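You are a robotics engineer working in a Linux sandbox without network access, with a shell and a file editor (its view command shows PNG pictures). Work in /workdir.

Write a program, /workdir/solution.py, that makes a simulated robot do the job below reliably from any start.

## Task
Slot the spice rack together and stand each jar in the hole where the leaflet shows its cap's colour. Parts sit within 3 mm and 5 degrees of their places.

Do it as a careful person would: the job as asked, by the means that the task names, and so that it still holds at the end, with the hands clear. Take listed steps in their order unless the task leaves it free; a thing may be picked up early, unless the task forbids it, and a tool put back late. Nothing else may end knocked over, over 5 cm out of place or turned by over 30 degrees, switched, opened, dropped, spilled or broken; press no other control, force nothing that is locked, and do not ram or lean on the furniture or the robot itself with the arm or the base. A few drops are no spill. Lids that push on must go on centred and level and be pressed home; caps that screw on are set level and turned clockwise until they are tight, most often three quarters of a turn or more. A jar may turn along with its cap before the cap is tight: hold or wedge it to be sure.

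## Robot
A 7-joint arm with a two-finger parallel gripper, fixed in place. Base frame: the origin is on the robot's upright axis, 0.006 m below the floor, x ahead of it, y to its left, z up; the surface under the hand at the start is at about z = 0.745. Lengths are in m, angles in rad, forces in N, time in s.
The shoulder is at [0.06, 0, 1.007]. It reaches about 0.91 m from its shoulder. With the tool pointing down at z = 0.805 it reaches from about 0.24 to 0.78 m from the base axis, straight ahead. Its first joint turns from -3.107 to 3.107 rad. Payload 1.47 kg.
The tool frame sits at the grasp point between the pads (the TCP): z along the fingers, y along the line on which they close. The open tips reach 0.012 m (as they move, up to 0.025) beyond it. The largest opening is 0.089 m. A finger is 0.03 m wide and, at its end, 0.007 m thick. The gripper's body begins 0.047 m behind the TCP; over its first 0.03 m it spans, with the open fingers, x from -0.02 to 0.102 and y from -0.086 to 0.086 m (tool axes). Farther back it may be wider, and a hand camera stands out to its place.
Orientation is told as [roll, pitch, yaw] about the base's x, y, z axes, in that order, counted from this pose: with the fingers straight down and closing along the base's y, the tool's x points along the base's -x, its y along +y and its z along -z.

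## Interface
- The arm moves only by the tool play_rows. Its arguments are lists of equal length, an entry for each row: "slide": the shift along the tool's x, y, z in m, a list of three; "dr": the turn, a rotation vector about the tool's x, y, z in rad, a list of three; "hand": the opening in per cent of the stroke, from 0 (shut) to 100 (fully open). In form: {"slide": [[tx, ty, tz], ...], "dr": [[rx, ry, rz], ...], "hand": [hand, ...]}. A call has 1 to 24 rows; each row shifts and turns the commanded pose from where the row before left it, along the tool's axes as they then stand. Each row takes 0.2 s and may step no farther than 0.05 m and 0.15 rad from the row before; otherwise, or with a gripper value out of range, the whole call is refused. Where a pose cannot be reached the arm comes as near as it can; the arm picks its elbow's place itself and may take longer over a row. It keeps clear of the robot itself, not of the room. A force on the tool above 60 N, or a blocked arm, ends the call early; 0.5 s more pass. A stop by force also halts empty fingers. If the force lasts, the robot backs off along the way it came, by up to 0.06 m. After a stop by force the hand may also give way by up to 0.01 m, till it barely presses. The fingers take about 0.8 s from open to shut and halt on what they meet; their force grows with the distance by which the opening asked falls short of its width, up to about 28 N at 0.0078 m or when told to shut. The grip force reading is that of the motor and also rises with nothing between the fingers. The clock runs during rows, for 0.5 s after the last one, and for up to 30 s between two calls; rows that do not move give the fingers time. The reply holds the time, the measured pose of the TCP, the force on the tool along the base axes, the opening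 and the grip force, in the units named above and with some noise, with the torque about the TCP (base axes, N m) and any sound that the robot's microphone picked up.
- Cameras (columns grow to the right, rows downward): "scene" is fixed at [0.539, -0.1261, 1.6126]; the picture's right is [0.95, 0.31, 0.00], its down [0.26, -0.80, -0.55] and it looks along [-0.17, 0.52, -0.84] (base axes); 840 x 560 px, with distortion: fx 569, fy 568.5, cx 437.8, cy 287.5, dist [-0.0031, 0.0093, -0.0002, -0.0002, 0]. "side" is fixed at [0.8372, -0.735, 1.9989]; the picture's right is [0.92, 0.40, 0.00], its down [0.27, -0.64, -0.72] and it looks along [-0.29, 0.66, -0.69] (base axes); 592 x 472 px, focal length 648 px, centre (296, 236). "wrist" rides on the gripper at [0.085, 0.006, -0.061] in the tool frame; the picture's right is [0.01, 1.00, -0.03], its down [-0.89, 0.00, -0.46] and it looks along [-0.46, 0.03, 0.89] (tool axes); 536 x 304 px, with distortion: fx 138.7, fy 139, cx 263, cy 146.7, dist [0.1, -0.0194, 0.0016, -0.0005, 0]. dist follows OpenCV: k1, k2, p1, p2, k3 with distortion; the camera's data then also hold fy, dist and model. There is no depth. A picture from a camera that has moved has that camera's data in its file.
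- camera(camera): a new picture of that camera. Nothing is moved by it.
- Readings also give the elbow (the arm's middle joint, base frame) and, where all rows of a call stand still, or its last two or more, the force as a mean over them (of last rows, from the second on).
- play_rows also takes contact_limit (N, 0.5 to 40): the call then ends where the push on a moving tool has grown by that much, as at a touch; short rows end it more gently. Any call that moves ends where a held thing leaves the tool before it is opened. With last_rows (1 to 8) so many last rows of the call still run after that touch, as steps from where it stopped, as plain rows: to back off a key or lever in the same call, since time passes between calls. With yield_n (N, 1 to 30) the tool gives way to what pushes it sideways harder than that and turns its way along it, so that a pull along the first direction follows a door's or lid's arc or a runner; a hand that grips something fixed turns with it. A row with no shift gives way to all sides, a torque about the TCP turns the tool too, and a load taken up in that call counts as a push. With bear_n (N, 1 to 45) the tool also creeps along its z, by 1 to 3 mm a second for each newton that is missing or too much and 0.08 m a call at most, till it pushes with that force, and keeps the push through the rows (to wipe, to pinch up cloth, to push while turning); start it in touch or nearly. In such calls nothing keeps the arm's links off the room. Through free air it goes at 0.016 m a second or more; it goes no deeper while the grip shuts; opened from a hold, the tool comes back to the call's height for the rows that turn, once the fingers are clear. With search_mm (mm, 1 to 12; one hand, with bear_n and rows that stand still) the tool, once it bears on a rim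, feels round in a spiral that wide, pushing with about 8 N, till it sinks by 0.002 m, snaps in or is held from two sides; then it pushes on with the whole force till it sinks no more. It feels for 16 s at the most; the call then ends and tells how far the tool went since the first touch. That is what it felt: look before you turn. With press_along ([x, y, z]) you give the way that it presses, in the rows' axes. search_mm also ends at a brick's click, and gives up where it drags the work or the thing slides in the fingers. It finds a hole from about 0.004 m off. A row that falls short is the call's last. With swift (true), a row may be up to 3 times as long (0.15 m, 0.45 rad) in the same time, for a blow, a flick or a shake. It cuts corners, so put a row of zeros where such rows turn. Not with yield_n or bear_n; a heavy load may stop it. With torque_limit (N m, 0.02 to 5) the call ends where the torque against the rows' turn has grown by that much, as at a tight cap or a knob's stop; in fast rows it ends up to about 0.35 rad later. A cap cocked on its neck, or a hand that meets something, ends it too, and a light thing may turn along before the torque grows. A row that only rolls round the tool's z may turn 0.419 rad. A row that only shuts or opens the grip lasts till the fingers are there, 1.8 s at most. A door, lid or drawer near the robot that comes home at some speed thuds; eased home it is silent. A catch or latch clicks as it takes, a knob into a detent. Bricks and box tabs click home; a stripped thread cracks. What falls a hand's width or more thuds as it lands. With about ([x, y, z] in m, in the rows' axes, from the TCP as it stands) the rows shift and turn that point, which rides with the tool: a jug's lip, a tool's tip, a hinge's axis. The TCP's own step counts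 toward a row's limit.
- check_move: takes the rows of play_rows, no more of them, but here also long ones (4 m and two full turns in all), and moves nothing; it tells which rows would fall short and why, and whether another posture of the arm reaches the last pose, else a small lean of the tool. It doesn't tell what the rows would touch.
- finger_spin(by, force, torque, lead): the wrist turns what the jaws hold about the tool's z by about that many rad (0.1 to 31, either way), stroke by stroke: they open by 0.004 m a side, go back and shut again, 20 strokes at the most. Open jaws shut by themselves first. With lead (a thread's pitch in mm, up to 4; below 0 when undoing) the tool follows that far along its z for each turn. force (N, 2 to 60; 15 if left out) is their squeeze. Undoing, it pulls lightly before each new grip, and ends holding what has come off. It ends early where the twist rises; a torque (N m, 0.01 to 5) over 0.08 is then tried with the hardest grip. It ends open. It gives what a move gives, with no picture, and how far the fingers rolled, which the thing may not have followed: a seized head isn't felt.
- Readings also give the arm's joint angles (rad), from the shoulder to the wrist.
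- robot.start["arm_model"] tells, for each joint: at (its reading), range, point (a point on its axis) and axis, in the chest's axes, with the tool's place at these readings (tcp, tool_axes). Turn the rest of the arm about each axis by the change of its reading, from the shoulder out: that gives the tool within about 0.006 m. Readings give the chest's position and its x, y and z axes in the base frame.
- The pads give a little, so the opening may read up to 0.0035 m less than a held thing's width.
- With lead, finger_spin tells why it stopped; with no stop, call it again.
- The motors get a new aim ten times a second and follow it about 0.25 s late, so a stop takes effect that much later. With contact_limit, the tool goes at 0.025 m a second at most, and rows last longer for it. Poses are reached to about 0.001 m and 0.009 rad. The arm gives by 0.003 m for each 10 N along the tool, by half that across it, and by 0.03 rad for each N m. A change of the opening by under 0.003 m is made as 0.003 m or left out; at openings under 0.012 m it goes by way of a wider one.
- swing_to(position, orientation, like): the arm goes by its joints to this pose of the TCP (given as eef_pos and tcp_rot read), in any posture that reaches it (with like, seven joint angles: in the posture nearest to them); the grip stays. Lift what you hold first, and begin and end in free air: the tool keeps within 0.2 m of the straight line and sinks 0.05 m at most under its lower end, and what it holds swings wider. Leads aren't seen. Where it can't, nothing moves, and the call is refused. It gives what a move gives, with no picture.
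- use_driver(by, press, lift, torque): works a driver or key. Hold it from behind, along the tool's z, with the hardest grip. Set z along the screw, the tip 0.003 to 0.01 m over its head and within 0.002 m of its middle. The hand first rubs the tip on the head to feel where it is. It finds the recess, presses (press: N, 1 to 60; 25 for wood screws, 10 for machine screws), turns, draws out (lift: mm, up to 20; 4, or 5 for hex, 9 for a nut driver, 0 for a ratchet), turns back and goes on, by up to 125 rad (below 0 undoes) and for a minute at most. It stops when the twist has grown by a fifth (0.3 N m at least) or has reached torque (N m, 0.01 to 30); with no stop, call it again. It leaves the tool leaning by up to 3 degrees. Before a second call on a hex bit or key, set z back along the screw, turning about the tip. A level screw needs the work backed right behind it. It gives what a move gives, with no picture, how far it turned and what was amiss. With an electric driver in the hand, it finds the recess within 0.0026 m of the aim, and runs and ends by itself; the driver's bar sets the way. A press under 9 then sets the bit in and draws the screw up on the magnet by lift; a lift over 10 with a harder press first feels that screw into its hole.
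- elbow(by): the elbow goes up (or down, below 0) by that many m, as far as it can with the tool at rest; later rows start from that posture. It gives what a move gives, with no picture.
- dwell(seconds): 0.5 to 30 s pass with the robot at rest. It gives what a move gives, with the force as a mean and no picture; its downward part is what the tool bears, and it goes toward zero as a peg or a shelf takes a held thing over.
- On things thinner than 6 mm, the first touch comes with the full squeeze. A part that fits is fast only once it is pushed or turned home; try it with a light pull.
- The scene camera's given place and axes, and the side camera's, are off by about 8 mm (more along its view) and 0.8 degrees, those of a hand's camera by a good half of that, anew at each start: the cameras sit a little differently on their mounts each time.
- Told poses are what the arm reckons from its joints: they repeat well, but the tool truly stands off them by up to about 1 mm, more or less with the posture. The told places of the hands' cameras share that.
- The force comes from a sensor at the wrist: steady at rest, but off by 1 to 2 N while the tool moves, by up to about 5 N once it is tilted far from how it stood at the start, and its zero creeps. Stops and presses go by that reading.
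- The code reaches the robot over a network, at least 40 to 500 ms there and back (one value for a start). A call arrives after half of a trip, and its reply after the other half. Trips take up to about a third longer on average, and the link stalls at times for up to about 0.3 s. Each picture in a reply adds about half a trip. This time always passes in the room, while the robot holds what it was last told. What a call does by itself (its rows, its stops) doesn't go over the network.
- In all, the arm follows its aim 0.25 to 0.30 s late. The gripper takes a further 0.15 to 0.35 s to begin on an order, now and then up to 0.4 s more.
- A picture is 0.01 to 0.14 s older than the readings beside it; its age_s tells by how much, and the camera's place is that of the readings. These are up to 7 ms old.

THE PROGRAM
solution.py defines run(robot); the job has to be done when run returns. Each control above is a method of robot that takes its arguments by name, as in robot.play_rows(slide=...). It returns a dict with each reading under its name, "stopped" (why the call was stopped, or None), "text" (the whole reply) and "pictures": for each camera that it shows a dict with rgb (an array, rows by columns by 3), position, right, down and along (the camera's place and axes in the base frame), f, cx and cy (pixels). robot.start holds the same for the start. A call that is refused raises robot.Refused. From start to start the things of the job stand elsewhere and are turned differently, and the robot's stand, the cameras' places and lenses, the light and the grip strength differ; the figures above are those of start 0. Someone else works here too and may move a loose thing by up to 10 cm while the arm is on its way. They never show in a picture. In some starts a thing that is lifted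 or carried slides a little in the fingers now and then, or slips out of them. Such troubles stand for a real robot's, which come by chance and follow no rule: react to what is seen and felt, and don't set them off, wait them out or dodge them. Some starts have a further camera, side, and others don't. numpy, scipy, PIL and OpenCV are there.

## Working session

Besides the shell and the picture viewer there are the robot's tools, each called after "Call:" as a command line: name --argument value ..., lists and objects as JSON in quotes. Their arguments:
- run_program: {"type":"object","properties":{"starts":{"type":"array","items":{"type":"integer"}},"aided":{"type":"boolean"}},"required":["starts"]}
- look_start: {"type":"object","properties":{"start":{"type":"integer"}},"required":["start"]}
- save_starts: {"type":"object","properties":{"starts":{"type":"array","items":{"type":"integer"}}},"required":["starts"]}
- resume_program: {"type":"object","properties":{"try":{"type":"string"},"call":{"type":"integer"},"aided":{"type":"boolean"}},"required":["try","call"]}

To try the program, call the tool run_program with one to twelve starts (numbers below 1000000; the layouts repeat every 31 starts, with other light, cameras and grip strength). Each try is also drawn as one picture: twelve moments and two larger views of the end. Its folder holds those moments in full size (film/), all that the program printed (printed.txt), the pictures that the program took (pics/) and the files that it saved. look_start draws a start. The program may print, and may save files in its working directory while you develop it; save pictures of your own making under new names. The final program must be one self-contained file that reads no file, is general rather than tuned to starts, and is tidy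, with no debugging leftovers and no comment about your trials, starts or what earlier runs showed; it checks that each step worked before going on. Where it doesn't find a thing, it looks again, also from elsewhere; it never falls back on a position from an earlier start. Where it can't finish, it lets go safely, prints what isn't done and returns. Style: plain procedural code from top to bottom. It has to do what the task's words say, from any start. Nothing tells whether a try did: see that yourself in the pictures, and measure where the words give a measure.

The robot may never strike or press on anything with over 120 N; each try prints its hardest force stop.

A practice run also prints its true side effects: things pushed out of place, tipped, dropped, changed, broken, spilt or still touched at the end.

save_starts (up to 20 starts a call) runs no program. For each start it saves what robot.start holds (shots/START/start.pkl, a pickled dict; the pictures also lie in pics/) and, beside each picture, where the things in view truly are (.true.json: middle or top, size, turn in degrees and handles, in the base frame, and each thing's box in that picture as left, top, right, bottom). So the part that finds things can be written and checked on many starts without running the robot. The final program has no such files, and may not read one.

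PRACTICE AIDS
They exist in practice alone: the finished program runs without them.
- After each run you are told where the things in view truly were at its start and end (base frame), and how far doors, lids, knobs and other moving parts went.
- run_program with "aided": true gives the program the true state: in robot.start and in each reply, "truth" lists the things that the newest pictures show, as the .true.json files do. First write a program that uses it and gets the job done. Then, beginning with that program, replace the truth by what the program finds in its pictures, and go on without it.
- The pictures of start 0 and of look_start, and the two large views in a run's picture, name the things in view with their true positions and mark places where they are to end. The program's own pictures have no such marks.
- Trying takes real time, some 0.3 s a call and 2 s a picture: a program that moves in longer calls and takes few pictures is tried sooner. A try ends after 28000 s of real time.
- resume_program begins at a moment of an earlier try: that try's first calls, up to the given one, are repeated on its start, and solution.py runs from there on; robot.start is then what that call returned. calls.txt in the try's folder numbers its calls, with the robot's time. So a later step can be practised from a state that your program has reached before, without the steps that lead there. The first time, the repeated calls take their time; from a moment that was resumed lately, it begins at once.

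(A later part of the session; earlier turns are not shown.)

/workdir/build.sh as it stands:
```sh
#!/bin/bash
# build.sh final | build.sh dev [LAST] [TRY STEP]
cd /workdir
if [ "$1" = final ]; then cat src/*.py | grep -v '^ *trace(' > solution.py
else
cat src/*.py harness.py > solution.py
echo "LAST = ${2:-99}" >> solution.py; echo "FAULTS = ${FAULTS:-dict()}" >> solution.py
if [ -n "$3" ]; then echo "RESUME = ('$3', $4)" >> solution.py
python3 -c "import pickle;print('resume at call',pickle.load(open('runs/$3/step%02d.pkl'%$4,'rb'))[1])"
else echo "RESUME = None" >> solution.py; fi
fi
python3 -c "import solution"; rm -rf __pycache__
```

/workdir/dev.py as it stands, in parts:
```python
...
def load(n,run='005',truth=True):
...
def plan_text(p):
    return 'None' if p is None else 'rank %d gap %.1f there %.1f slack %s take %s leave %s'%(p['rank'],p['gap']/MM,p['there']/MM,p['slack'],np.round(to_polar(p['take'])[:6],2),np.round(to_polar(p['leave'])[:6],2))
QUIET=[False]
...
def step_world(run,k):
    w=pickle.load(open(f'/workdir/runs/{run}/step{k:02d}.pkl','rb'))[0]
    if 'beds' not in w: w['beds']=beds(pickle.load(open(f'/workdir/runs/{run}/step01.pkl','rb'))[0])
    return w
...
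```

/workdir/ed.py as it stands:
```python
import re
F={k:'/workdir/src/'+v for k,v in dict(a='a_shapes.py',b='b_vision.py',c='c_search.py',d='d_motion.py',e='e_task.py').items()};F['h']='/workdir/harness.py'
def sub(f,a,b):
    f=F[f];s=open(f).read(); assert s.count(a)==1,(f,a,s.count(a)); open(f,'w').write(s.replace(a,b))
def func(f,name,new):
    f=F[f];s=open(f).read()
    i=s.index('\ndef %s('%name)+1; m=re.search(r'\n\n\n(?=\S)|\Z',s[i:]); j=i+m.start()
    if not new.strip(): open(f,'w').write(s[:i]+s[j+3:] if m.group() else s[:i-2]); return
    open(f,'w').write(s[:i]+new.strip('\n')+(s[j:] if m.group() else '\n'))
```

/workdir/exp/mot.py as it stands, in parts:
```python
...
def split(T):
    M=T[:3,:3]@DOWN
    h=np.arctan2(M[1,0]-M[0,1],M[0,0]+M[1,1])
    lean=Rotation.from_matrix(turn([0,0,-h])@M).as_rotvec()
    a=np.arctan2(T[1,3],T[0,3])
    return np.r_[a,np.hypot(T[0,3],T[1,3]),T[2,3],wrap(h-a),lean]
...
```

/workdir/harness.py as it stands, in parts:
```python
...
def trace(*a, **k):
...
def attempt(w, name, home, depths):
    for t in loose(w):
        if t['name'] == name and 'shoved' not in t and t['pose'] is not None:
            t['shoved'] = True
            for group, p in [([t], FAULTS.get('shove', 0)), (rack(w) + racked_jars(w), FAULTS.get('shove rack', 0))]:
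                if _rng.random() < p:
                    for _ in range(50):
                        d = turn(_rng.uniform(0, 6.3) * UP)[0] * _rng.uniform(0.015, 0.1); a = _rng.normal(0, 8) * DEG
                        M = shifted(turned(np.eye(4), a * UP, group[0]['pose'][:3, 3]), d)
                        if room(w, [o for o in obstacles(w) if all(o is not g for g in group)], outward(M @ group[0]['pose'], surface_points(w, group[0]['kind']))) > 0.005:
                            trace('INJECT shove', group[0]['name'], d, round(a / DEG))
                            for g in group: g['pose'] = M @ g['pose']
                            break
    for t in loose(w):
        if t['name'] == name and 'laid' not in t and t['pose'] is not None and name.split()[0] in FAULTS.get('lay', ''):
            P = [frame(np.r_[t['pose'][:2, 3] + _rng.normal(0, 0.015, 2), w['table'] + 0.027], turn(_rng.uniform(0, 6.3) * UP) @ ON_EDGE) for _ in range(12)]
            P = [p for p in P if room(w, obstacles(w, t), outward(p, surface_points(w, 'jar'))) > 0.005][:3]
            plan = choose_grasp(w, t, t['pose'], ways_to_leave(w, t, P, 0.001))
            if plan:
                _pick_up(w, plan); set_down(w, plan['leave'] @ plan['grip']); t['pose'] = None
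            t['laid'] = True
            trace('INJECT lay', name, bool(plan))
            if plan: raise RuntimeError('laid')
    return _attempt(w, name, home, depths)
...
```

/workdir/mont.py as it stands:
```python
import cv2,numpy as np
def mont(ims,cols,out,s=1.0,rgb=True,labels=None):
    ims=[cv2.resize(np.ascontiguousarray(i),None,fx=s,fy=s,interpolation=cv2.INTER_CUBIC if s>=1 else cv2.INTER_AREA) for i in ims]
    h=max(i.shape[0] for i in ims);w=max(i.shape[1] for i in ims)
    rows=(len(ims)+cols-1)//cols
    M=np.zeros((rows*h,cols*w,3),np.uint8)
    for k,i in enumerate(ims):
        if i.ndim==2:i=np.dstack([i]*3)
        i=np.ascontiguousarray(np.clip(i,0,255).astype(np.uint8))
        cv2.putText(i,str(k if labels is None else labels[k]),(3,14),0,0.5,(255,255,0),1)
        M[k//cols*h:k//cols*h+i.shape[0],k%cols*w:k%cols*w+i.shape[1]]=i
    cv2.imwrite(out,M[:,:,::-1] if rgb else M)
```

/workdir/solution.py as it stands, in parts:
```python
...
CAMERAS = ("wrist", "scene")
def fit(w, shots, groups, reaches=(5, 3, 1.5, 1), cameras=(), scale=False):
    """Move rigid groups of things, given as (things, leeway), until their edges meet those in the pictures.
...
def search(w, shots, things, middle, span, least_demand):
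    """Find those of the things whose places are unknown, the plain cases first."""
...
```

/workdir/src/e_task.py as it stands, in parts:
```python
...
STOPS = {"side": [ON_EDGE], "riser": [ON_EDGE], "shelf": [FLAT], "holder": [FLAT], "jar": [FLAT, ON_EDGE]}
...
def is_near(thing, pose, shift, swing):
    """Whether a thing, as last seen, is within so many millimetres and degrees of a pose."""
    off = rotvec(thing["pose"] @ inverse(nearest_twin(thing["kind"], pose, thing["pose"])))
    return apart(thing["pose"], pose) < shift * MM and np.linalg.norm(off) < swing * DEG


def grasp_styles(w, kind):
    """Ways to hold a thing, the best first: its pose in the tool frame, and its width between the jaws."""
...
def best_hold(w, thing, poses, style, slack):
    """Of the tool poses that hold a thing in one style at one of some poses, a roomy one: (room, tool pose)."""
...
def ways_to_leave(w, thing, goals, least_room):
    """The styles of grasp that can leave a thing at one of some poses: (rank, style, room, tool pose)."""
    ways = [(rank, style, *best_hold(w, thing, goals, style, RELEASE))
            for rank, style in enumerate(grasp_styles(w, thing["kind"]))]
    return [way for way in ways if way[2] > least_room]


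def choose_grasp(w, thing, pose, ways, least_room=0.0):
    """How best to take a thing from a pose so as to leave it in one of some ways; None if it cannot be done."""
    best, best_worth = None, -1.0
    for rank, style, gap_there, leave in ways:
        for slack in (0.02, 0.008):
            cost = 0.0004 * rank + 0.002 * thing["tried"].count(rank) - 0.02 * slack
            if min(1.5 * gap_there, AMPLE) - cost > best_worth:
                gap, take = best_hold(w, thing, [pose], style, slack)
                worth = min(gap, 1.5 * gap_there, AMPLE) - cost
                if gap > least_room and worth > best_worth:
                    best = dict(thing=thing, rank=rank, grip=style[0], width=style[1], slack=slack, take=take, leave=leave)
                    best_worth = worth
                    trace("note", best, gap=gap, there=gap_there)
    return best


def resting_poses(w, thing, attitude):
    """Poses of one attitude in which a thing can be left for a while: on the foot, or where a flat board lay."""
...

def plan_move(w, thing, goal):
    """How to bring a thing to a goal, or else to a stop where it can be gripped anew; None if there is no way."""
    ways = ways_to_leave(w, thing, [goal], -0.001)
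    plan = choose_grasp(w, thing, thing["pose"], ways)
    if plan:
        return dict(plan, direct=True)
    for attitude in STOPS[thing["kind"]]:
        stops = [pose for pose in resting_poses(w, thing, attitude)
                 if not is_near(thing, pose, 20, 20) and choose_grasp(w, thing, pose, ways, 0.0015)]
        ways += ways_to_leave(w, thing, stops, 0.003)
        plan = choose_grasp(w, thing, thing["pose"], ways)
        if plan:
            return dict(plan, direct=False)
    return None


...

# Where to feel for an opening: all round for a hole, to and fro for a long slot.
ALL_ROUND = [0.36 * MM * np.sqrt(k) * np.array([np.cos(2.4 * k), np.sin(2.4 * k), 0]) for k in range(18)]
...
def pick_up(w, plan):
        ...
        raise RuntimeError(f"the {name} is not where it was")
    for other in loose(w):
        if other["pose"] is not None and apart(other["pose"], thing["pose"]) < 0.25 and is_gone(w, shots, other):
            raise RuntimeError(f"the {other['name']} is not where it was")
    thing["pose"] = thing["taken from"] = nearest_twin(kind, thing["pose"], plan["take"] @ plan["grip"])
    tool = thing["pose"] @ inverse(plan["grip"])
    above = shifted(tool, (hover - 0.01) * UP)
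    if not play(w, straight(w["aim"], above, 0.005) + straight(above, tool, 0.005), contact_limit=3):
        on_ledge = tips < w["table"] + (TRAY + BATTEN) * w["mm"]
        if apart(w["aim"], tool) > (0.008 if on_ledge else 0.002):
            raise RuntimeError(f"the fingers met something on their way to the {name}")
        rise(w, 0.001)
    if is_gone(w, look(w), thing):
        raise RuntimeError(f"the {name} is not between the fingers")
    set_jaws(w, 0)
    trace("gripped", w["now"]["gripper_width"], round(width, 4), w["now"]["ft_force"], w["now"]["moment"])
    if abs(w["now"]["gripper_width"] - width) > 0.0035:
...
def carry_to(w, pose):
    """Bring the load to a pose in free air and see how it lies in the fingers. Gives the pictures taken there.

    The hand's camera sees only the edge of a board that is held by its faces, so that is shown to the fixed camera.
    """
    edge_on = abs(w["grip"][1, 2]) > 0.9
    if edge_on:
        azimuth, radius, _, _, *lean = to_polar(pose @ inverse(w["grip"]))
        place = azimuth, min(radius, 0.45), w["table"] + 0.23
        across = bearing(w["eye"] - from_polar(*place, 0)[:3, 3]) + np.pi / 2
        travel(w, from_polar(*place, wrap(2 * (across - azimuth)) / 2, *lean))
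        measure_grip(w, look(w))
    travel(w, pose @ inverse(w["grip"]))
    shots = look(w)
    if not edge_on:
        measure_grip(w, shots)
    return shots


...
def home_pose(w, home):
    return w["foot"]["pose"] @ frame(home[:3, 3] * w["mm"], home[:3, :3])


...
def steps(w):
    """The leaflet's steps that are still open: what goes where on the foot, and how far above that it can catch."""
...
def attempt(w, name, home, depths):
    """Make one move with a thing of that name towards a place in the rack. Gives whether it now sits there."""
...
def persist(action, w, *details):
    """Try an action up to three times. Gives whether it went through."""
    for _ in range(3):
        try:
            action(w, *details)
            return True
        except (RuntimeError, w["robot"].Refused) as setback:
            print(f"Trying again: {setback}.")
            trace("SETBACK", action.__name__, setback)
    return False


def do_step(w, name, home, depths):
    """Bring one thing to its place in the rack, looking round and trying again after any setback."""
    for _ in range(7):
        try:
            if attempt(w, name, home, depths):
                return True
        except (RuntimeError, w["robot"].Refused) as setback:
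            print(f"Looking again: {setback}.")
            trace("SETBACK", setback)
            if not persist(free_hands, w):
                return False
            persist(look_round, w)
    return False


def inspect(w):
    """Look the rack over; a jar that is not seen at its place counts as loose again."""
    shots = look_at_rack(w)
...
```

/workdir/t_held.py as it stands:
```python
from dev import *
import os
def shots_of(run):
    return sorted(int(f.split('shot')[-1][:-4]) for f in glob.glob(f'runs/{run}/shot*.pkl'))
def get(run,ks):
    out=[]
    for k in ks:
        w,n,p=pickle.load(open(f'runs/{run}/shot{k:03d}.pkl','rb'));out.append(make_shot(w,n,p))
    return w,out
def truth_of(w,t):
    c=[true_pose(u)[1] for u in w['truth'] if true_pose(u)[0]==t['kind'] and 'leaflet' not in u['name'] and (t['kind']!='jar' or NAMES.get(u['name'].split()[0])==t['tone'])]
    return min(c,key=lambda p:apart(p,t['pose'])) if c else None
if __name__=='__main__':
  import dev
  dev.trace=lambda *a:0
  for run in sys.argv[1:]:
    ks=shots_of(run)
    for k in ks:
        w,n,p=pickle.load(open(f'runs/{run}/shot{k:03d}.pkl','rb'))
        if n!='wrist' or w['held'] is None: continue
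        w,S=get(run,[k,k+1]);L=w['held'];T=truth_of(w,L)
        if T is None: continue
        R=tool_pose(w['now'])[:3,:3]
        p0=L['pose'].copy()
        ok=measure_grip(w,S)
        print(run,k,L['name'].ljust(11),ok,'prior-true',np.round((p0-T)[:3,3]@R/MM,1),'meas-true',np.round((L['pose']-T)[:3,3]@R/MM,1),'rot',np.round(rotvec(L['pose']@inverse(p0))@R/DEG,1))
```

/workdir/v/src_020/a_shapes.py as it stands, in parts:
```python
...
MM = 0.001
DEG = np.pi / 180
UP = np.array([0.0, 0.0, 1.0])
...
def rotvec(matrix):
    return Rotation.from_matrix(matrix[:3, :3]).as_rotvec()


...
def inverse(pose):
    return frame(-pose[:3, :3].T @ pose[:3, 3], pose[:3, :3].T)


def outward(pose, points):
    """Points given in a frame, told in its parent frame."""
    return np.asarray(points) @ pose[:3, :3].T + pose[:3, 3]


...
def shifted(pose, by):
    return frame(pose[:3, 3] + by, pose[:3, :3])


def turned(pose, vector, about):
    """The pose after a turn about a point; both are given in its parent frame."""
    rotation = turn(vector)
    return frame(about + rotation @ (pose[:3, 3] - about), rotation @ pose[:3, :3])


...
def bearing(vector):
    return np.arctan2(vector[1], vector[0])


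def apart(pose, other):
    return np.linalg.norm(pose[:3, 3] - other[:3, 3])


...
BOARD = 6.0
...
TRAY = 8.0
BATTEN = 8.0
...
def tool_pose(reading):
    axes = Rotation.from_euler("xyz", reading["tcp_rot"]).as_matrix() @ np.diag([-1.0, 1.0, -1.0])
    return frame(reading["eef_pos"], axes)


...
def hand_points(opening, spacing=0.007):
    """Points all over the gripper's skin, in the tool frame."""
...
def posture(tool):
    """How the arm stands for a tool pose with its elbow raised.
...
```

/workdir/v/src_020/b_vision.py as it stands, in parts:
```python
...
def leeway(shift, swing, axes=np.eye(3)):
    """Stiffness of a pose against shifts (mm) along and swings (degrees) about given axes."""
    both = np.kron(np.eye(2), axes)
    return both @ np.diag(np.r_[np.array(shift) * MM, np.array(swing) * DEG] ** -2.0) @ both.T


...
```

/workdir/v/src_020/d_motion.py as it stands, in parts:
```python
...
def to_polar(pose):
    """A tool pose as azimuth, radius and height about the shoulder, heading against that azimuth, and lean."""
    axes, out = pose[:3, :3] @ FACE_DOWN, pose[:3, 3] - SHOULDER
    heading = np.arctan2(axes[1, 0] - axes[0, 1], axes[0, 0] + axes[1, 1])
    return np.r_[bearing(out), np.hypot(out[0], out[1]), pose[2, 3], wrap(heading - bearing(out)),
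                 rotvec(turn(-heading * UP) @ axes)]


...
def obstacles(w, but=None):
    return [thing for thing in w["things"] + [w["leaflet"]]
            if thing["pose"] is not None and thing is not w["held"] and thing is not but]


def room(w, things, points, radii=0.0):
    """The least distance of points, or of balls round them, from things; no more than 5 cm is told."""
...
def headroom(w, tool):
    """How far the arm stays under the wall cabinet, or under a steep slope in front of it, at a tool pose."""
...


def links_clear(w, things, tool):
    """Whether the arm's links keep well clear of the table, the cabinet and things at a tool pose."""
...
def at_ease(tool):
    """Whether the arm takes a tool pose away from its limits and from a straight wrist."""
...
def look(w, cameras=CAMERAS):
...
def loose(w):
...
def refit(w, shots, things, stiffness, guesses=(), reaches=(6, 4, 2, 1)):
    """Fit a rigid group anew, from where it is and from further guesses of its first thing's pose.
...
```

View /workdir/runs/020_start37/film.png

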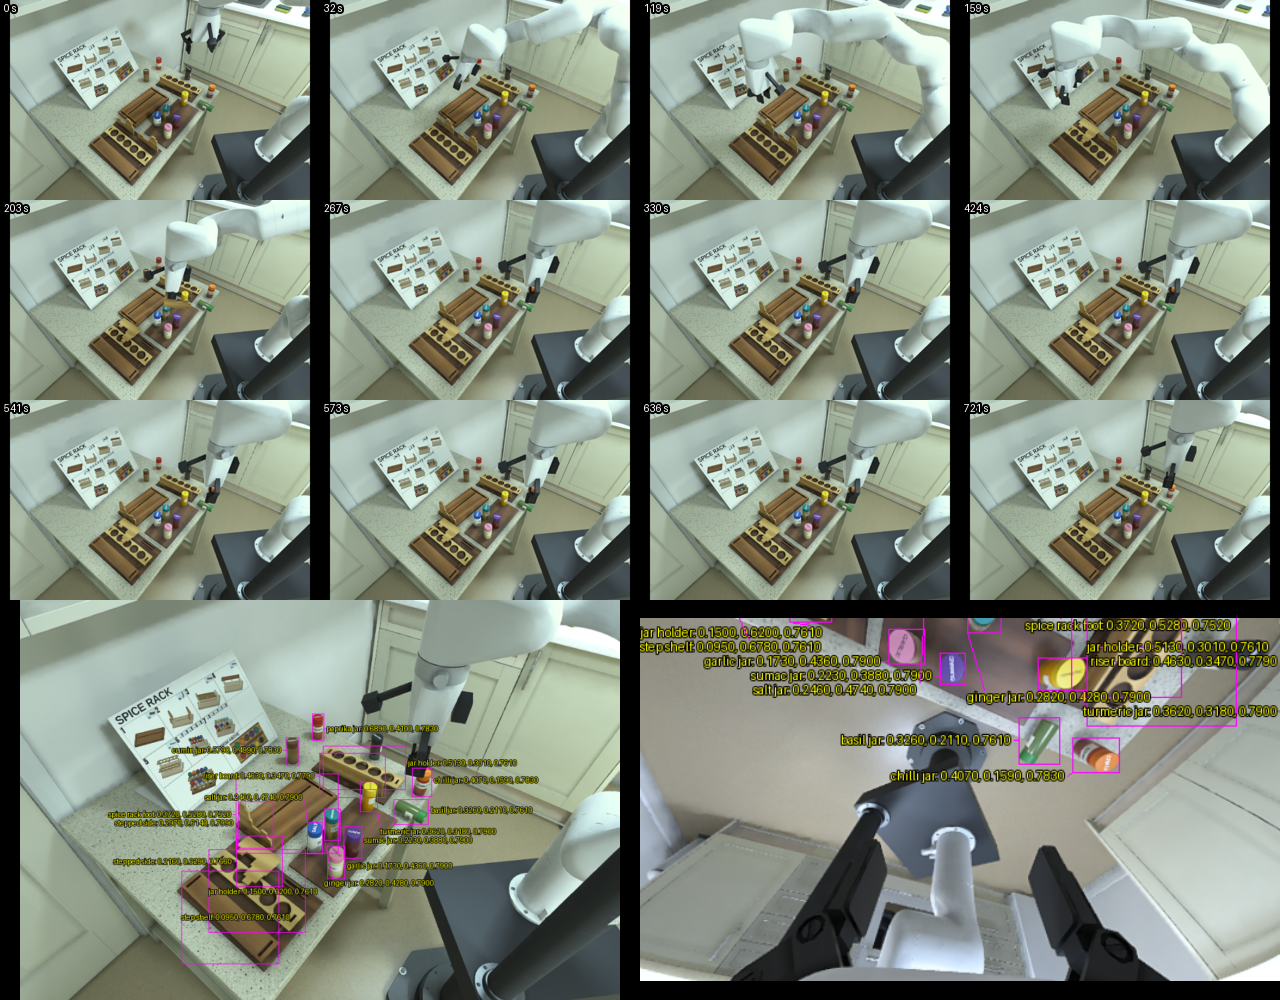

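```bash
cd /workdir && awk '/STEP 3/,/CRASH/' runs/020_start41/trace.txt | grep -v peck | cut -c1-170; cat > t_q2.py <<'EOF'
from t_held import *
for R,a,b in [('020_start41',92,146),('019_start33',165,292),('020_start40',110,136),('020_start38',80,111)]:
  for k in shots_of(R):
    if a<k<b:
        w,n,p=pickle.load(open(f'runs/{R}/shot{k:03d}.pkl','rb'))
        if n=='wrist' and w['held'] is not None:
            L=w['held'];u=[u for u in w['truth'] if 'riser' in u['name']][0];T=truth_of(w,L);F=w['foot']['pose'];tool=tool_pose(w['now'])
            print(R,k,'believed-true (foot axes)',np.round((L['pose']-T)[:3,3]@F[:3,:3]/MM,1),'tilt',u['tilt'],'yaw',u['yaw'],round(bearing(L['pose'][:3,0])/DEG,1),'slope',round(L['pose'][2,0]/DEG,1),'grip',w['grip'][:3,3]/MM,'foot',np.round((F-truth_of(w,w['foot']))[:3,3]@F[:3,:3]/MM,1))
print(u)
EOF
python3 t_q2.py
```

```text
[91] STEP 3 riser real 286 cpu 58 sim 211 [0.382, 0.279, 0.328, 1.817, -0.106, 0.967, 0.058]
[91] plan riser direct rank 1 gap 11.6 there 11.6 slack 0.02 take [ 0.9   0.42  0.82  1.33  0.   -0.  ] leave [ 0.87  0.57  0.81  1.4  -0.   -0.  ]
[94] refit riser 2.25 [227] [1.7 0.  0.1] [-0.  0.  0.]
[98] gripped 0.0061 0.006 [0.1, -0.2, -0.2] [0.09, 0.07, 0.01]
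[102] refit riser 2.21 [284] [-2.2 -5.9 -0. ] [ 0.7  0.2 -0.1]
[103] elbow [0.311, 0.536, 0.663, 1.758, -0.391, 0.983, -1.14]
[106] refit foot 1.6 [431, 103, 126] [ 0.2  0.7 -0. ] [-0.  0.  0.]
[127] refit riser 2.25 [285] [-0.4 -7.2  0. ] [ 0.3 -0.  -0.6]
[130] refit foot 1.66 [488, 121, 132] [-0.3  1.7 -0. ] [-0.   0.   0.3]
[137] down [-0.4  1.1  5. ] [0.4, -0.3, -0.2] [0.09, 0.09, 0.0]
[138] down [-0.6  0.1  3.9] [0.9, -0.6, 0.8] [0.14, 0.11, -0.02]
[145] refit foot 1.68 [580, 221, 274] [-1.5 -0.4 -0. ] [0.  0.  0.1]
[145] refit riser 2.07 [355] [ 0.4 -4.1 -0. ] [-0.2  0.   0.6]
[145] sits riser [-0.1 -0.6 -0.1] [-0.   0.2 -0. ]
[145] refit side 2.49 [222] [ 0.1 -0.  -0.1] [-0.5  0.1 -0. ]
[145] refit side 2.21 [279] [0.1 0.  0.1] [ 0.2  0.  -0. ]
[145] CRASH Traceback (most recent call last):
020_start41 101 believed-true (foot axes) [0.1 1.4 6. ] tilt 0 yaw 26.0 26.1 slope -0.2 grip [ 0.618 -0.    27.332] foot [-0.6 -0.3  0.5]
020_start41 105 believed-true (foot axes) [-0.2 -0.8  8.4] tilt 0 yaw 130.0 129.8 slope -0.1 grip [-1.55  -0.027 33.203] foot [-0.6 -0.3  0.5]
020_start41 126 believed-true (foot axes) [0.1 0.3 8.2] tilt 1 yaw 26.0 26.3 slope -0.1 grip [-1.55  -0.027 33.203] foot [-0.2 -2.4  0.5]
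020_start41 129 believed-true (foot axes) [0.  0.3 4.1] tilt 1 yaw 130.0 129.8 slope -0.3 grip [-1.91  -0.071 40.391] foot [-0.2 -2.4  0.5]
019_start33 172 believed-true (foot axes) [-0.1 -0.4 -0.6] tilt 0 yaw 154.0 -25.8 slope -0.1 grip [25.921 -0.    27.458] foot [-0.4  0.1 -0.2]
019_start33 176 believed-true (foot axes) [ 0.6 -0.1 -0.7] tilt 0 yaw -92.0 88.4 slope -0.1 grip [26.74   0.251 27.166] foot [-0.4  0.1 -0.2]
019_start33 244 believed-true (foot axes) [ 0.4 -0.5 -2.6] tilt 2 yaw 154.0 -26.1 slope -0.3 grip [26.74   0.251 27.166] foot [ 1.9 -0.5 -0.3]
019_start33 248 believed-true (foot axes) [ 0.3  0.4 -0.3] tilt 1 yaw -92.0 88.2 slope 0.3 grip [26.894  0.078 24.828] foot [ 1.9 -0.5 -0.3]
020_start40 119 believed-true (foot axes) [0.2 0.1 0.1] tilt 1 yaw 60.0 60.0 slope -0.2 grip [-26.485  -0.     26.541] foot [ 0.  -0.3  0.7]
020_start40 122 believed-true (foot axes) [ 0.9  0.4 -0.6] tilt 1 yaw 133.0 133.2 slope -0.0 grip [-26.07    0.226  27.15 ] foot [ 0.  -0.3  0.7]
020_start38 94 believed-true (foot axes) [ 0.4 -0.1 -0.4] tilt 0 yaw 76.0 76.3 slope -0.2 grip [-24.417  -0.     27.478] foot [ 0.5 -1.2 -0.6]
020_start38 97 believed-true (foot axes) [-0.7  0.3  0.5] tilt 1 yaw 147.0 146.9 slope 0.0 grip [-23.859   0.258  27.182] foot [ 0.5 -1.2 -0.6]
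{'name': 'riser board', 'centre': [0.271, 0.488, 0.819], 'size': [0.211, 0.006, 0.059], 'yaw': 147.0, 'tilt': 1, 'foot_top_z': [0.789, 0.849]}
```

```bash
cd /workdir && cat > /tmp/e.py <<'EOF'
import sys; sys.path.insert(0,'/workdir')
from ed import *
func('e','measure_grip','''
def measure_grip(w, shots, swings):
    """See how the load lies in the fingers, where it may have slid down and swung by about one of some angles."""
    tool, load = tool_pose(w["now"]), w["held"]
    guesses = [turned(shifted(load["pose"], -sag * MM * UP), swing * DEG * tool[:3, 1], outward(tool, 0.014 * UP))
               for swing in swings for sag in range(0, 40, 8)]
    give = 0.1 if len(swings) == 1 else 1 if load["kind"] == "jar" else 4
    refit(w, shots, [load], leeway([give, 0.3, 4], [0.3, give, 0.2], tool[:3, :3]), guesses[1:])
    w["grip"] = inverse(tool) @ load["pose"]
''')
sub('e','''        measure_grip(w, look(w))
''','''        measure_grip(w, look(w), SWINGS)
''')
sub('e','''    if not edge_on:
        measure_grip(w, shots)
''','''    measure_grip(w, shots, [0] if edge_on else SWINGS)
''')
sub('e','''# Where to feel for an opening''','''SWINGS = (0, -6, 6, -13, 13, -21, 21)

# Where to feel for an opening''')
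EOF
python3 /tmp/e.py; cat > t_q2.py <<'EOF'
from t_held import *
QUIET[0]=True
for R in sorted(d[5:] for d in glob.glob('runs/01[89]*')+glob.glob('runs/020*')):
  last=-99
  for k in shots_of(R):
        w,n,p=pickle.load(open(f'runs/{R}/shot{k:03d}.pkl','rb'))
        if k>330: break
        if n=='wrist' and w['held'] is not None and w['held']['kind'] in('side','riser'):
            if k-last>5: last=k;continue
            w,S=get(R,[k,k+1]);L=w['held'];T=truth_of(w,L);A=tool_pose(w['now'])[:3,:3];p0=L['pose']
            if T is None: continue
            measure_grip(w,S,[0])
            print(R,k,L['name'].ljust(6),np.round((p0-T)[:3,3]@A/MM,1),np.round((L['pose']-T)[:3,3]@A/MM,1),np.round(rotvec(L['pose']@inverse(p0))@A/DEG,1),L['shown'])
EOF
python3 t_q2.py
```

```text
018_start34 63 side   [-0.6 -1.7  0.8] [-0.6 -1.5  1.1] [0.1 0.  0.1] 182
018_start34 92 side   [-0.1  2.  -0.7] [-0.   1.9 -0.3] [0.1 0.  0. ] 159
018_start34 118 riser  [-1.5  1.5  0.6] [-1.5  1.5  0.5] [ 0.  0. -0.] 201
018_start35 45 side   [-0.8  0.8 -0.5] [-0.8  0.9  0. ] [0.1 0.  0. ] 144
018_start35 73 side   [-0.   0.4  0.9] [-0.   0.4  0.7] [0.2 0.  0.1] 150
018_start35 100 riser  [-0.3  0.3  0.1] [-0.3  0.2 -3.3] [-0.1  0.   0.1] 140
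018_start35 106 riser  [ 0.1 -0.1  0.8] [ 0.1 -0.5 -3.1] [ 0.8  0.  -0.1] 173
019_start33 72 side   [-0.7 -0.4 -0.5] [-0.7  0.1 -0.3] [-0.1  0.   0.2] 157
019_start33 125 side   [ 0.2 -0.4  0.7] [ 0.2 -0.2  0.9] [ 0.   0.  -0.1] 162
019_start33 176 riser  [-0.6 -0.1  0.7] [-0.6 -0.   2.2] [-0.5  0.   0.2] 114
019_start33 248 riser  [-0.3  0.4  0.3] [-0.3  0.4  1.5] [-0.6  0.1  0.1] 221
019_start39 70 side   [ 0.4 -0.3  0.6] [ 0.4 -0.4  1.1] [ 0.2 -0.   0.1] 164
019_start39 124 side   [ -0.8   0.7 -14.8] [-0.8  0.6 -7.4] [-0.2  0.   0.1] 149
019_start39 166 side   [ 0.2  0.5 -0.7] [ 0.2  0.4 -0.4] [-0. -0.  0.] 182
019_start39 172 side   [ 0.4  0.1 -0.1] [ 0.4  0.1 -0.3] [-0.2  0.   0. ] 166
020_start37 68 side   [-0.6  1.1  1. ] [-0.6  1.  -0.2] [0.1 0.  0.1] 179
020_start38 43 side   [0.7 0.1 0.3] [0.7 0.3 0.8] [-0.  -0.   0.1] 147
020_start38 71 side   [-0.3  0.8  0.1] [-0.3  0.9  0.4] [-0.3 -0.   0. ] 137
020_start38 97 riser  [ 0.7  0.3 -0.5] [0.6 0.2 0.8] [ 0.2  0.  -0. ] 182
020_start40 67 side   [ 0.5 -0.   0.4] [0.5 0.  0.1] [0.1 0.  0.1] 155
020_start40 96 side   [-0.5  0.2 -0.6] [-0.5  0.4 -0. ] [-0.8  0.   0. ] 135
020_start40 122 riser  [-0.9  0.4  0.5] [-0.9  0.3 -1.1] [0.3 0.  0.1] 208
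020_start41 46 side   [-0.1 -0.5 -0.8] [-0.1 -0.6 -0.9] [ 0.1 -0.  -0. ] 143
020_start41 78 side   [ 0.  -1.  -1.2] [ 0.  -0.9 -0.9] [-0. -0. -0.] 144
020_start41 105 riser  [ 0.9 -0.1 -8.4] [ 0.9  0.  -0.6] [-0.4  0.  -0.1] 220
020_start41 129 riser  [-0.   0.4 -4.1] [-0.   0.5  0. ] [-0.6  0.   0. ] 213
```

```bash
cd /workdir && cat > /tmp/e.py <<'EOF'
import sys; sys.path.insert(0,'/workdir')
from ed import *
func('e','measure_grip','''
def measure_grip(w, shots, give, swings=(0, -6, 6, -13, 13, -21, 21)):
    """The load's pose in the tool frame, as it may have slid down in the fingers and swung by some degrees."""
    tool, load = tool_pose(w["now"]), w["held"]
    guesses = [turned(shifted(load["pose"], -sag * MM * UP), swing * DEG * tool[:3, 1], outward(tool, 0.014 * UP))
               for swing in swings for sag in range(0, 40, 8)]
    refit(w, shots, [load], leeway([give, 0.3, 4], [0.3, give, 0.2], tool[:3, :3]), guesses[1:])
    return inverse(tool) @ load["pose"]
''')
sub('e','''        measure_grip(w, look(w), SWINGS)
''','''        w["grip"] = measure_grip(w, look(w), 4)
''')
sub('e','''    measure_grip(w, shots, [0] if edge_on else SWINGS)
''','''    if edge_on:
        grip = measure_grip(w, shots, 0.1, [0])
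        if grip[2, 3] > w["grip"][2, 3] + 0.0025:  # it has slid on since
            w["grip"] = grip
    else:
        w["grip"] = measure_grip(w, shots, 1 if w["held"]["kind"] == "jar" else 4)
''')
sub('e','''SWINGS = (0, -6, 6, -13, 13, -21, 21)

''','')
func('e','plan_move','''
def plan_move(w, thing, goal):
    """How to bring a thing to a goal, or else to a stop where it can be gripped anew; None if there is no way."""
    ways = ways_to_leave(w, thing, [goal], -0.001)
    plan = choose_grasp(w, thing, thing["pose"], ways, 0)
    for attitude in STOPS[thing["kind"]]:
        if plan is None:
            stops = [pose for pose in resting_poses(w, thing, attitude)
                     if not is_near(thing, pose, 20, 20) and choose_grasp(w, thing, pose, ways, 0.002)]
            ways += ways_to_leave(w, thing, stops, 0.003)
            plan = choose_grasp(w, thing, thing["pose"], ways, 0)
    plan = plan or choose_grasp(w, thing, thing["pose"], ways, -0.003)  # the fingers will feel their way
    return plan and dict(plan, direct=apart(plan["leave"] @ plan["grip"], goal) < MM)
''')
sub('e','ways, least_room=0.0):','ways, least_room):')
sub('h','ways_to_leave(w, t, P, 0.001))','ways_to_leave(w, t, P, 0.001), 0)')
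sub('e','''on_ledge = tips < w["table"] + (TRAY + BATTEN) * w["mm"]''','''on_ledge = tips < w["table"] + (TRAY + BATTEN + 2 * BOARD) * w["mm"]''')
func('e','do_step','''
def do_step(w, name, home, depths):
    """Bring one thing to its place in the rack, looking round and trying again after any setback."""
    setbacks = []
    for _ in range(8):
        try:
            if attempt(w, name, home, depths):
                return True
        except (RuntimeError, w["robot"].Refused) as setback:
            print(f"Setback: {setback}.")
            trace("SETBACK", setback)
            setbacks.append(str(setback))
            if not persist(free_hands, w) or setbacks.count(str(setback)) == 3:
                return False
            persist(look_round, w)
    return False
''')
sub('e','print(f"Trying again: {setback}.")','print(f"Setback: {setback}.")')
EOF
python3 /tmp/e.py; cat > t_q2.py <<'EOF'
from t_held import *
QUIET[0]=True
w=step_world('020_start37',2);t=[u for u in loose(w) if u['kind']=='side'][0];print(t['pose'])
g=home_pose(w,steps(w)[0][1])
print([(r,round(float(g/MM),1)) for r,s,g,l in ways_to_leave(w,t,[g],-0.001)])
for r,st in list(enumerate(grasp_styles(w,'side')))[12:]:
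    tool=t['pose']@inverse(st[0]);things=obstacles(w,t)
    hand=np.vstack([hand_points(st[1]),hand_points(st[1]+0.008)]);P=outward(tool,hand)
    if tool[2,2]<0: print(r,to_polar(tool)[:6],at_ease(tool),links_clear(w,things,tool),[(u.get('name'),round(float(room(w,[u],P)/MM),1)) for u in things if room(w,[u],P)<0.005],np.round(posture(tool)[1:],2))
p=plan_move(w,t,g);print(p and p['direct'],plan_text(p))
EOF
python3 t_q2.py
```

```text
[[-0.704 -0.709 -0.033  0.216]
 [-0.71   0.703  0.038  0.629]
 [-0.003  0.05  -0.999  0.766]
 [ 0.     0.     0.     1.   ]]
[(0, 12.0), (2, 12.0), (5, 10.1), (8, 11.8), (10, 8.2), (12, 11.4), (13, 11.5), (14, 11.4), (15, 11.5), (16, 11.5), (17, 11.6)]
12 [ 1.396  0.636  0.793  0.963 -0.004  0.473] True True [('holder', 4.2)] [0.63 0.94 0.76]
14 [ 1.399  0.638  0.792  0.959 -0.004  0.735] False True [('holder', 3.3), ('shelf', -1.3)] [0.68 0.84 0.77]
17 [ 1.399  0.638  0.792 -2.182  0.004 -0.735] False True [('holder', 3.3)] [ 0.68  0.84 -2.37]
18 [ 1.387  0.632  0.788  0.973 -0.003 -0.05 ] True True [('holder', -0.4)] [0.55 0.75 1.02]
21 [ 1.387  0.632  0.788 -2.168  0.003  0.05 ] True True [('holder', -0.4)] [ 0.55  0.75 -2.12]
None None
```

```bash
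cd /workdir && python3 -c "
from ed import *
sub('e','(tool, shifted(tool, 0.1 * UP))','(tool, shifted(tool, 0.06 * UP))')" && python3 t_q2.py | tail -1 && cat >> t_q2.py <<'EOF'
st=grasp_styles(w,'side')[12];tool=t['pose']@inverse(st[0])
for h in (0,.03,.06,.1):
    a=shifted(tool,h*UP);print(h,at_ease(a),links_clear(w,things,a),headroom(w,a),posture(a)[1:])
print(best_hold(w,t,[t['pose']],st,0.008))
EOF
python3 t_q2.py | tail -5
```

```text
True rank 12 gap 4.0 there 11.4 slack 0.008 take [ 1.4   0.64  0.79  0.96 -0.    0.47] leave [ 0.89  0.62  0.83 -1.74  0.   -1.05]
0.1 False True 0.2855214153908187 (np.float64(0.6462270663580726), np.float64(0.9177193398383036), np.float64(0.8426365526516651))
(np.float64(0.0039613087847559965), array([[-0.631,  0.704,  0.326,  0.171],
       [ 0.628,  0.71 , -0.319,  0.626],
       [-0.456,  0.003, -0.89 ,  0.793],
       [ 0.   ,  0.   ,  0.   ,  1.   ]]))
```

```bash
cd /workdir && ./build.sh dev 3 020_start37 2
```

```text
resume at call 81
```

Call:
resume_program --try "020_start37" --call 81 --aided true

```text
start 37: the program ran to its end; ended at 338 s after 51 calls; force stops 0; side effects: none; picture: runs/021_start37/film.png
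truly, at the start (base frame, m): spice rack foot middle [0.371, 0.527, 0.752], turned -49.0 degrees; stepped side middle [0.138, 0.53, 0.801], turned 134.0 degrees; jar holder middle [0.513, 0.301, 0.761], turned -133.0 degrees; stepped side middle [0.238, 0.628, 0.801], turned 134.0 degrees; jar holder middle [0.15, 0.62, 0.761], turned 44.0 degrees; riser board middle [0.463, 0.347, 0.779], turned -132.0 degrees; step shelf middle [0.095, 0.678, 0.761], turned 43.0 degrees; basil jar middle [0.326, 0.211, 0.761], turned -44.0 degrees; chilli jar middle [0.407, 0.159, 0.783], turned -98.0 degrees; cumin jar middle [0.579, 0.499, 0.783], turned 90.0 degrees; sumac jar middle [0.223, 0.388, 0.79], turned 71.0 degrees; ginger jar middle [0.282, 0.428, 0.79], turned -17.0 degrees; paprika jar middle [0.689, 0.41, 0.783], turned -88.0 degrees; garlic jar middle [0.173, 0.436, 0.79], turned -149.0 degrees; salt jar middle [0.246, 0.474, 0.79], turned -19.0 degrees; turmeric jar middle [0.362, 0.318, 0.79], turned -13.0 degrees
truly, at the end (base frame, m): spice rack foot middle [0.371, 0.531, 0.752], turned -49.0 degrees; stepped side middle [0.297, 0.616, 0.799], turned -49.0 degrees; jar holder middle [0.513, 0.301, 0.761], turned -133.0 degrees; stepped side middle [0.447, 0.446, 0.799], turned -49.0 degrees; jar holder middle [0.15, 0.62, 0.761], turned 44.0 degrees; riser board middle [0.382, 0.541, 0.777], turned -49.0 degrees; step shelf middle [0.095, 0.678, 0.761], turned 43.0 degrees; basil jar middle [0.326, 0.211, 0.761], turned -44.0 degrees; chilli jar middle [0.407, 0.159, 0.783], turned -98.0 degrees; cumin jar middle [0.579, 0.499, 0.783], turned 90.0 degrees; sumac jar middle [0.223, 0.388, 0.79], turned 71.0 degrees; ginger jar middle [0.282, 0.428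, 0.79], turned -17.0 degrees; paprika jar middle [0.689, 0.41, 0.783], turned -88.0 degrees; garlic jar middle [0.173, 0.436, 0.79], turned -149.0 degrees; salt jar middle [0.246, 0.474, 0.79], turned -19.0 degrees; turmeric jar middle [0.362, 0.318, 0.79], turned -13.0 degrees
CRASH SystemError('last step')
```

```bash
cd /workdir && ./build.sh final && awk 'length>120{print FILENAME": "FNR": "$0}' solution.py; grep -n "trace" solution.py; cat > lint.py <<'EOF'
import ast,re,builtins
s=open('solution.py').read();t=ast.parse(s)
top=set()
for n in t.body:
    if isinstance(n,ast.FunctionDef): top.add(n.name)
    elif isinstance(n,(ast.Import,ast.ImportFrom)): top|={(a.asname or a.name) for a in n.names}
    elif isinstance(n,ast.Assign): top|={x.id for g in n.targets for x in ast.walk(g) if isinstance(x,ast.Name)}
used={x.id for x in ast.walk(t) if isinstance(x,ast.Name) and isinstance(x.ctx,ast.Load)}
print('unused',top-used)
for f in t.body:
    if isinstance(f,ast.FunctionDef):
        st={x.id for x in ast.walk(f) if isinstance(x,ast.Name) and isinstance(x.ctx,ast.Store)}|{x.arg for x in ast.walk(f) if isinstance(x,ast.arg)}|{x.name for x in ast.walk(f) if isinstance(x,ast.ExceptHandler)}
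        ld={x.id for x in ast.walk(f) if isinstance(x,ast.Name) and isinstance(x.ctx,ast.Load)}
        for lab,v in (('unused',st-ld-{'_',None}),('undefined',ld-st-top-set(dir(builtins))),('shadows',st&top)):
            if v: print(f.name,lab,v)
print(len(s.split('\n')),'lines')
EOF
python3 lint.py
```

```text
solution.py: 832:     fit(w, [shot for shot, _, _ in agreeing], [([foot], leeway([20] * 3, [0.02, 0.02, 5]))], (4, 4, 3, 2, 1.5), CAMERAS, True)
solution.py: 1318:                     best = dict(thing=thing, rank=rank, grip=style[0], width=style[1], slack=slack, take=take, leave=leave)
unused {'run'}
board_edges shadows {'facing'}
measure_edges shadows {'steps', 'merit'}
fit shadows {'move'}
play shadows {'steps'}
1713 lines
```

```bash
cd /workdir && cat > /tmp/e.py <<'EOF'
import sys,re; sys.path.insert(0,'/workdir')
from ed import *
def rename(k,fn,a,b):
    s=open(F[k]).read();i=s.index('\ndef %s('%fn)+1;m=re.search(r'\n\n\n(?=\S)|\Z',s[i:]);j=i+m.start()
    open(F[k],'w').write(s[:i]+re.sub(r'\b%s\b'%a,b,s[i:j])+s[j:])
sub('c','''    fit(w, [shot for shot, _, _ in agreeing], [([foot], leeway([20] * 3, [0.02, 0.02, 5]))], (4, 4, 3, 2, 1.5), CAMERAS, True)
''','''    shots = [shot for shot, _, _ in agreeing]
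    fit(w, shots, [([foot], leeway([20] * 3, [0.02, 0.02, 5]))], (4, 4, 3, 2, 1.5), CAMERAS, True)
''')
sub('e','''best = dict(thing=thing, rank=rank, grip=style[0], width=style[1], slack=slack, take=take, leave=leave)''','''best = dict(thing=thing, rank=rank, grip=style[0], width=style[1], slack=slack,
                                take=take, leave=leave)''')
rename('b','board_edges','facing','face')
rename('b','measure_edges','merit','worth')
rename('b','fit','move','change');rename('b','fit','moves','changes')
for k in 'eh':
    s=open(F[k]).read();open(F[k],'w').write(re.sub(r'\bsteps\(w\)','open_steps(w)',s))
EOF
python3 /tmp/e.py && echo "steps=open_steps" >> dev.py && ./build.sh final && python3 lint.py && awk 'length>120' solution.py && ./build.sh dev
```

```text
unused {'run'}
1715 lines
```

Call:
run_program --starts '[16,17,18]' --aided true

```text
start 16: the program ran to its end; ended at 876 s after 403 calls; force stops 0; side effects: none; picture: runs/022_start16/film.png
truly, at the start (base frame, m): spice rack foot middle [0.439, 0.383, 0.756], turned -59.0 degrees; stepped side middle [0.193, 0.432, 0.806], turned 126.0 degrees; jar holder middle [0.168, 0.589, 0.765], turned -141.0 degrees; stepped side middle [0.288, 0.52, 0.806], turned 126.0 degrees; jar holder middle [0.215, 0.519, 0.765], turned 41.0 degrees; riser board middle [0.322, 0.322, 0.784], turned 132.0 degrees; step shelf middle [0.272, 0.283, 0.765], turned -52.0 degrees; garlic jar middle [0.594, 0.229, 0.796], turned -116.0 degrees; chilli jar middle [0.471, 0.008, 0.788], turned -97.0 degrees; cumin jar middle [0.532, 0.118, 0.796], turned 166.0 degrees; pepper jar middle [0.674, 0.221, 0.796], turned -78.0 degrees; ginger jar middle [0.554, 0.162, 0.796], turned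 5.0 degrees; paprika jar middle [0.572, 0.388, 0.788], turned -61.0 degrees; basil jar middle [0.415, 0.049, 0.788], turned 128.0 degrees; turmeric jar middle [0.649, 0.277, 0.796], turned -133.0 degrees; sumac jar middle [0.438, 0.155, 0.796], turned -140.0 degrees
truly, at the end (base frame, m): spice rack foot middle [0.439, 0.385, 0.756], turned -59.0 degrees; stepped side middle [0.499, 0.286, 0.804], turned -59.0 degrees; jar holder middle [0.41, 0.367, 0.794], turned -59.0 degrees; stepped side middle [0.379, 0.485, 0.804], turned -59.0 degrees; jar holder middle [0.468, 0.402, 0.843], turned 121.0 degrees; riser board middle [0.451, 0.393, 0.782], turned 121.0 degrees; step shelf middle [0.469, 0.404, 0.815], turned -59.0 degrees; garlic jar middle [0.424, 0.477, 0.858], turned -40.0 degrees; chilli jar middle [0.447, 0.438, 0.858], turned 27.0 degrees; cumin jar middle [0.469, 0.402, 0.858], turned -115.0 degrees; pepper jar middle [0.489, 0.366, 0.858], turned 73.0 degrees; ginger jar middle [0.512, 0.328, 0.858], turned 158.0 degrees; paprika jar middle [0.366, 0.442, 0.805], turned -80.0 degrees; basil jar middle [0.388, 0.406, 0.805], turned -147.0 degrees; turmeric jar middle [0.41, 0.368, 0.805], turned -66.0 degrees; sumac jar middle [0.432, 0.33, 0.805], turned -63.0 degrees
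The rack is built and each jar stands in its hole.

start 17: the program ran to its end; ended at 971 s after 428 calls; force stops 0; side effects: none; picture: runs/022_start17/film.png
truly, at the start (base frame, m): spice rack foot middle [0.528, 0.127, 0.747], turned -89.0 degrees; stepped side middle [0.385, 0.297, 0.802], turned 89.0 degrees; jar holder middle [0.325, 0.127, 0.757], turned -84.0 degrees; stepped side middle [0.533, 0.307, 0.802], turned 89.0 degrees; jar holder middle [0.452, 0.376, 0.757], turned -174.0 degrees; riser board middle [0.377, 0.134, 0.778], turned 98.0 degrees; step shelf middle [0.456, 0.465, 0.757], turned -176.0 degrees; basil jar middle [0.449, -0.158, 0.79], turned 81.0 degrees; chilli jar middle [0.286, -0.164, 0.782], turned -74.0 degrees; cumin jar middle [0.755, -0.125, 0.782], turned 31.0 degrees; salt jar middle [0.327, -0.13, 0.79], turned 143.0 degrees; ginger jar middle [0.375, -0.172, 0.79], turned -167.0 degrees; paprika jar middle [0.535, -0.199, 0.782], turned -111.0 degrees; turmeric jar middle [0.438, -0.079, 0.79], turned -116.0 degrees; sumac jar middle [0.529, -0.08, 0.79], turned 172.0 degrees; garlic jar middle [0.376, -0.111, 0.79], turned -86.0 degrees
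truly, at the end (base frame, m): spice rack foot middle [0.531, 0.129, 0.747], turned -88.0 degrees; stepped side middle [0.536, 0.001, 0.8], turned -88.0 degrees; jar holder middle [0.57, 0.13, 0.844], turned -88.0 degrees; stepped side middle [0.527, 0.258, 0.8], turned -88.0 degrees; jar holder middle [0.494, 0.128, 0.789], turned -88.0 degrees; riser board middle [0.548, 0.13, 0.776], turned 92.0 degrees; step shelf middle [0.569, 0.131, 0.812], turned 92.0 degrees; basil jar middle [0.566, 0.226, 0.86], turned 123.0 degrees; chilli jar middle [0.568, 0.178, 0.86], turned -12.0 degrees; cumin jar middle [0.571, 0.131, 0.86], turned 125.0 degrees; salt jar middle [0.572, 0.083, 0.86], turned -136.0 degrees; ginger jar middle [0.574, 0.035, 0.86], turned -24.0 degrees; paprika jar middle [0.49, 0.224, 0.801], turned 50.0 degrees; turmeric jar middle [0.493, 0.177, 0.801], turned -45.0 degrees; sumac jar middle [0.493, 0.128, 0.801], turned -115.0 degrees; garlic jar middle [0.496, 0.081, 0.801], turned -131.0 degrees
The rack is built and each jar stands in its hole.

start 18: the program ran to its end; ended at 926 s after 419 calls; force stops 0; side effects: none; picture: runs/022_start18/film.png
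truly, at the start (base frame, m): spice rack foot middle [0.436, 0.373, 0.747], turned -52.0 degrees; stepped side middle [0.227, 0.47, 0.796], turned 117.0 degrees; jar holder middle [0.22, 0.612, 0.756], turned -153.0 degrees; stepped side middle [0.352, 0.524, 0.796], turned 118.0 degrees; jar holder middle [0.292, 0.256, 0.756], turned -54.0 degrees; riser board middle [0.343, 0.3, 0.775], turned 127.0 degrees; step shelf middle [0.264, 0.544, 0.756], turned 24.0 degrees; basil jar middle [0.534, 0.131, 0.786], turned -72.0 degrees; chilli jar middle [0.437, 0.041, 0.786], turned -75.0 degrees; cumin jar middle [0.679, 0.305, 0.778], turned -142.0 degrees; garlic jar middle [0.61, 0.262, 0.786], turned 27.0 degrees; ginger jar middle [0.5, 0.095, 0.786], turned -142.0 degrees; paprika jar middle [0.779, 0.328, 0.778], turned 166.0 degrees; turmeric jar middle [0.434, 0.11, 0.786], turned -171.0 degrees; salt jar middle [0.607, 0.177, 0.786], turned 99.0 degrees; sumac jar middle [0.51, 0.188, 0.786], turned 102.0 degrees
truly, at the end (base frame, m): spice rack foot middle [0.434, 0.38, 0.747], turned -51.0 degrees; stepped side middle [0.508, 0.29, 0.794], turned -51.0 degrees; jar holder middle [0.409, 0.358, 0.784], turned -51.0 degrees; stepped side middle [0.361, 0.469, 0.794], turned -51.0 degrees; jar holder middle [0.462, 0.401, 0.834], turned -51.0 degrees; riser board middle [0.446, 0.389, 0.773], turned 129.0 degrees; step shelf middle [0.461, 0.401, 0.805], turned 129.0 degrees; basil jar middle [0.407, 0.468, 0.848], turned -32.0 degrees; chilli jar middle [0.434, 0.433, 0.848], turned 28.0 degrees; cumin jar middle [0.463, 0.401, 0.848], turned -42.0 degrees; garlic jar middle [0.49, 0.369, 0.848], turned -41.0 degrees; ginger jar middle [0.515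, 0.335, 0.848], turned 159.0 degrees; paprika jar middle [0.354, 0.423, 0.795], turned -166.0 degrees; turmeric jar middle [0.381, 0.39, 0.795], turned -86.0 degrees; salt jar middle [0.41, 0.359, 0.795], turned -178.0 degrees; sumac jar middle [0.437, 0.325, 0.795], turned 178.0 degrees
The rack is built and each jar stands in its hole.
```

```bash
cd /workdir && python3 summ.py 022 | cut -c1-200; grep -c nosag runs/022*/trace.txt; grep -h "too high" runs/022*/trace.txt
```

```text
022_start16 scale 0.96 worst 1.8 orange jar of 15 tilt 0 pecks [1, 0, 4, 3, 1, 0, 0, 0, 0, 0, 0, 0, 0, 0, 0, 0] ['[403] END real 1066 cpu 167']
022_start17 scale 1.06 worst 2.5 brown jar of 15 tilt 0 pecks [0, 0, 6, 0, 9, 0, 0, 0, 0, 0, 0, 0, 0, 1, 0, 0] ['[428] END real 1101 cpu 112']
022_start18 scale 0.95 worst 3.1 pink jar of 15 tilt 0 pecks [0, 0, 12, 0, 0, 1, 0, 0, 0, 0, 0, 0, 0, 0, 0, 0] ['[419] END real 1059 cpu 92']
runs/022_start16/trace.txt:0
runs/022_start17/trace.txt:0
runs/022_start18/trace.txt:0
```

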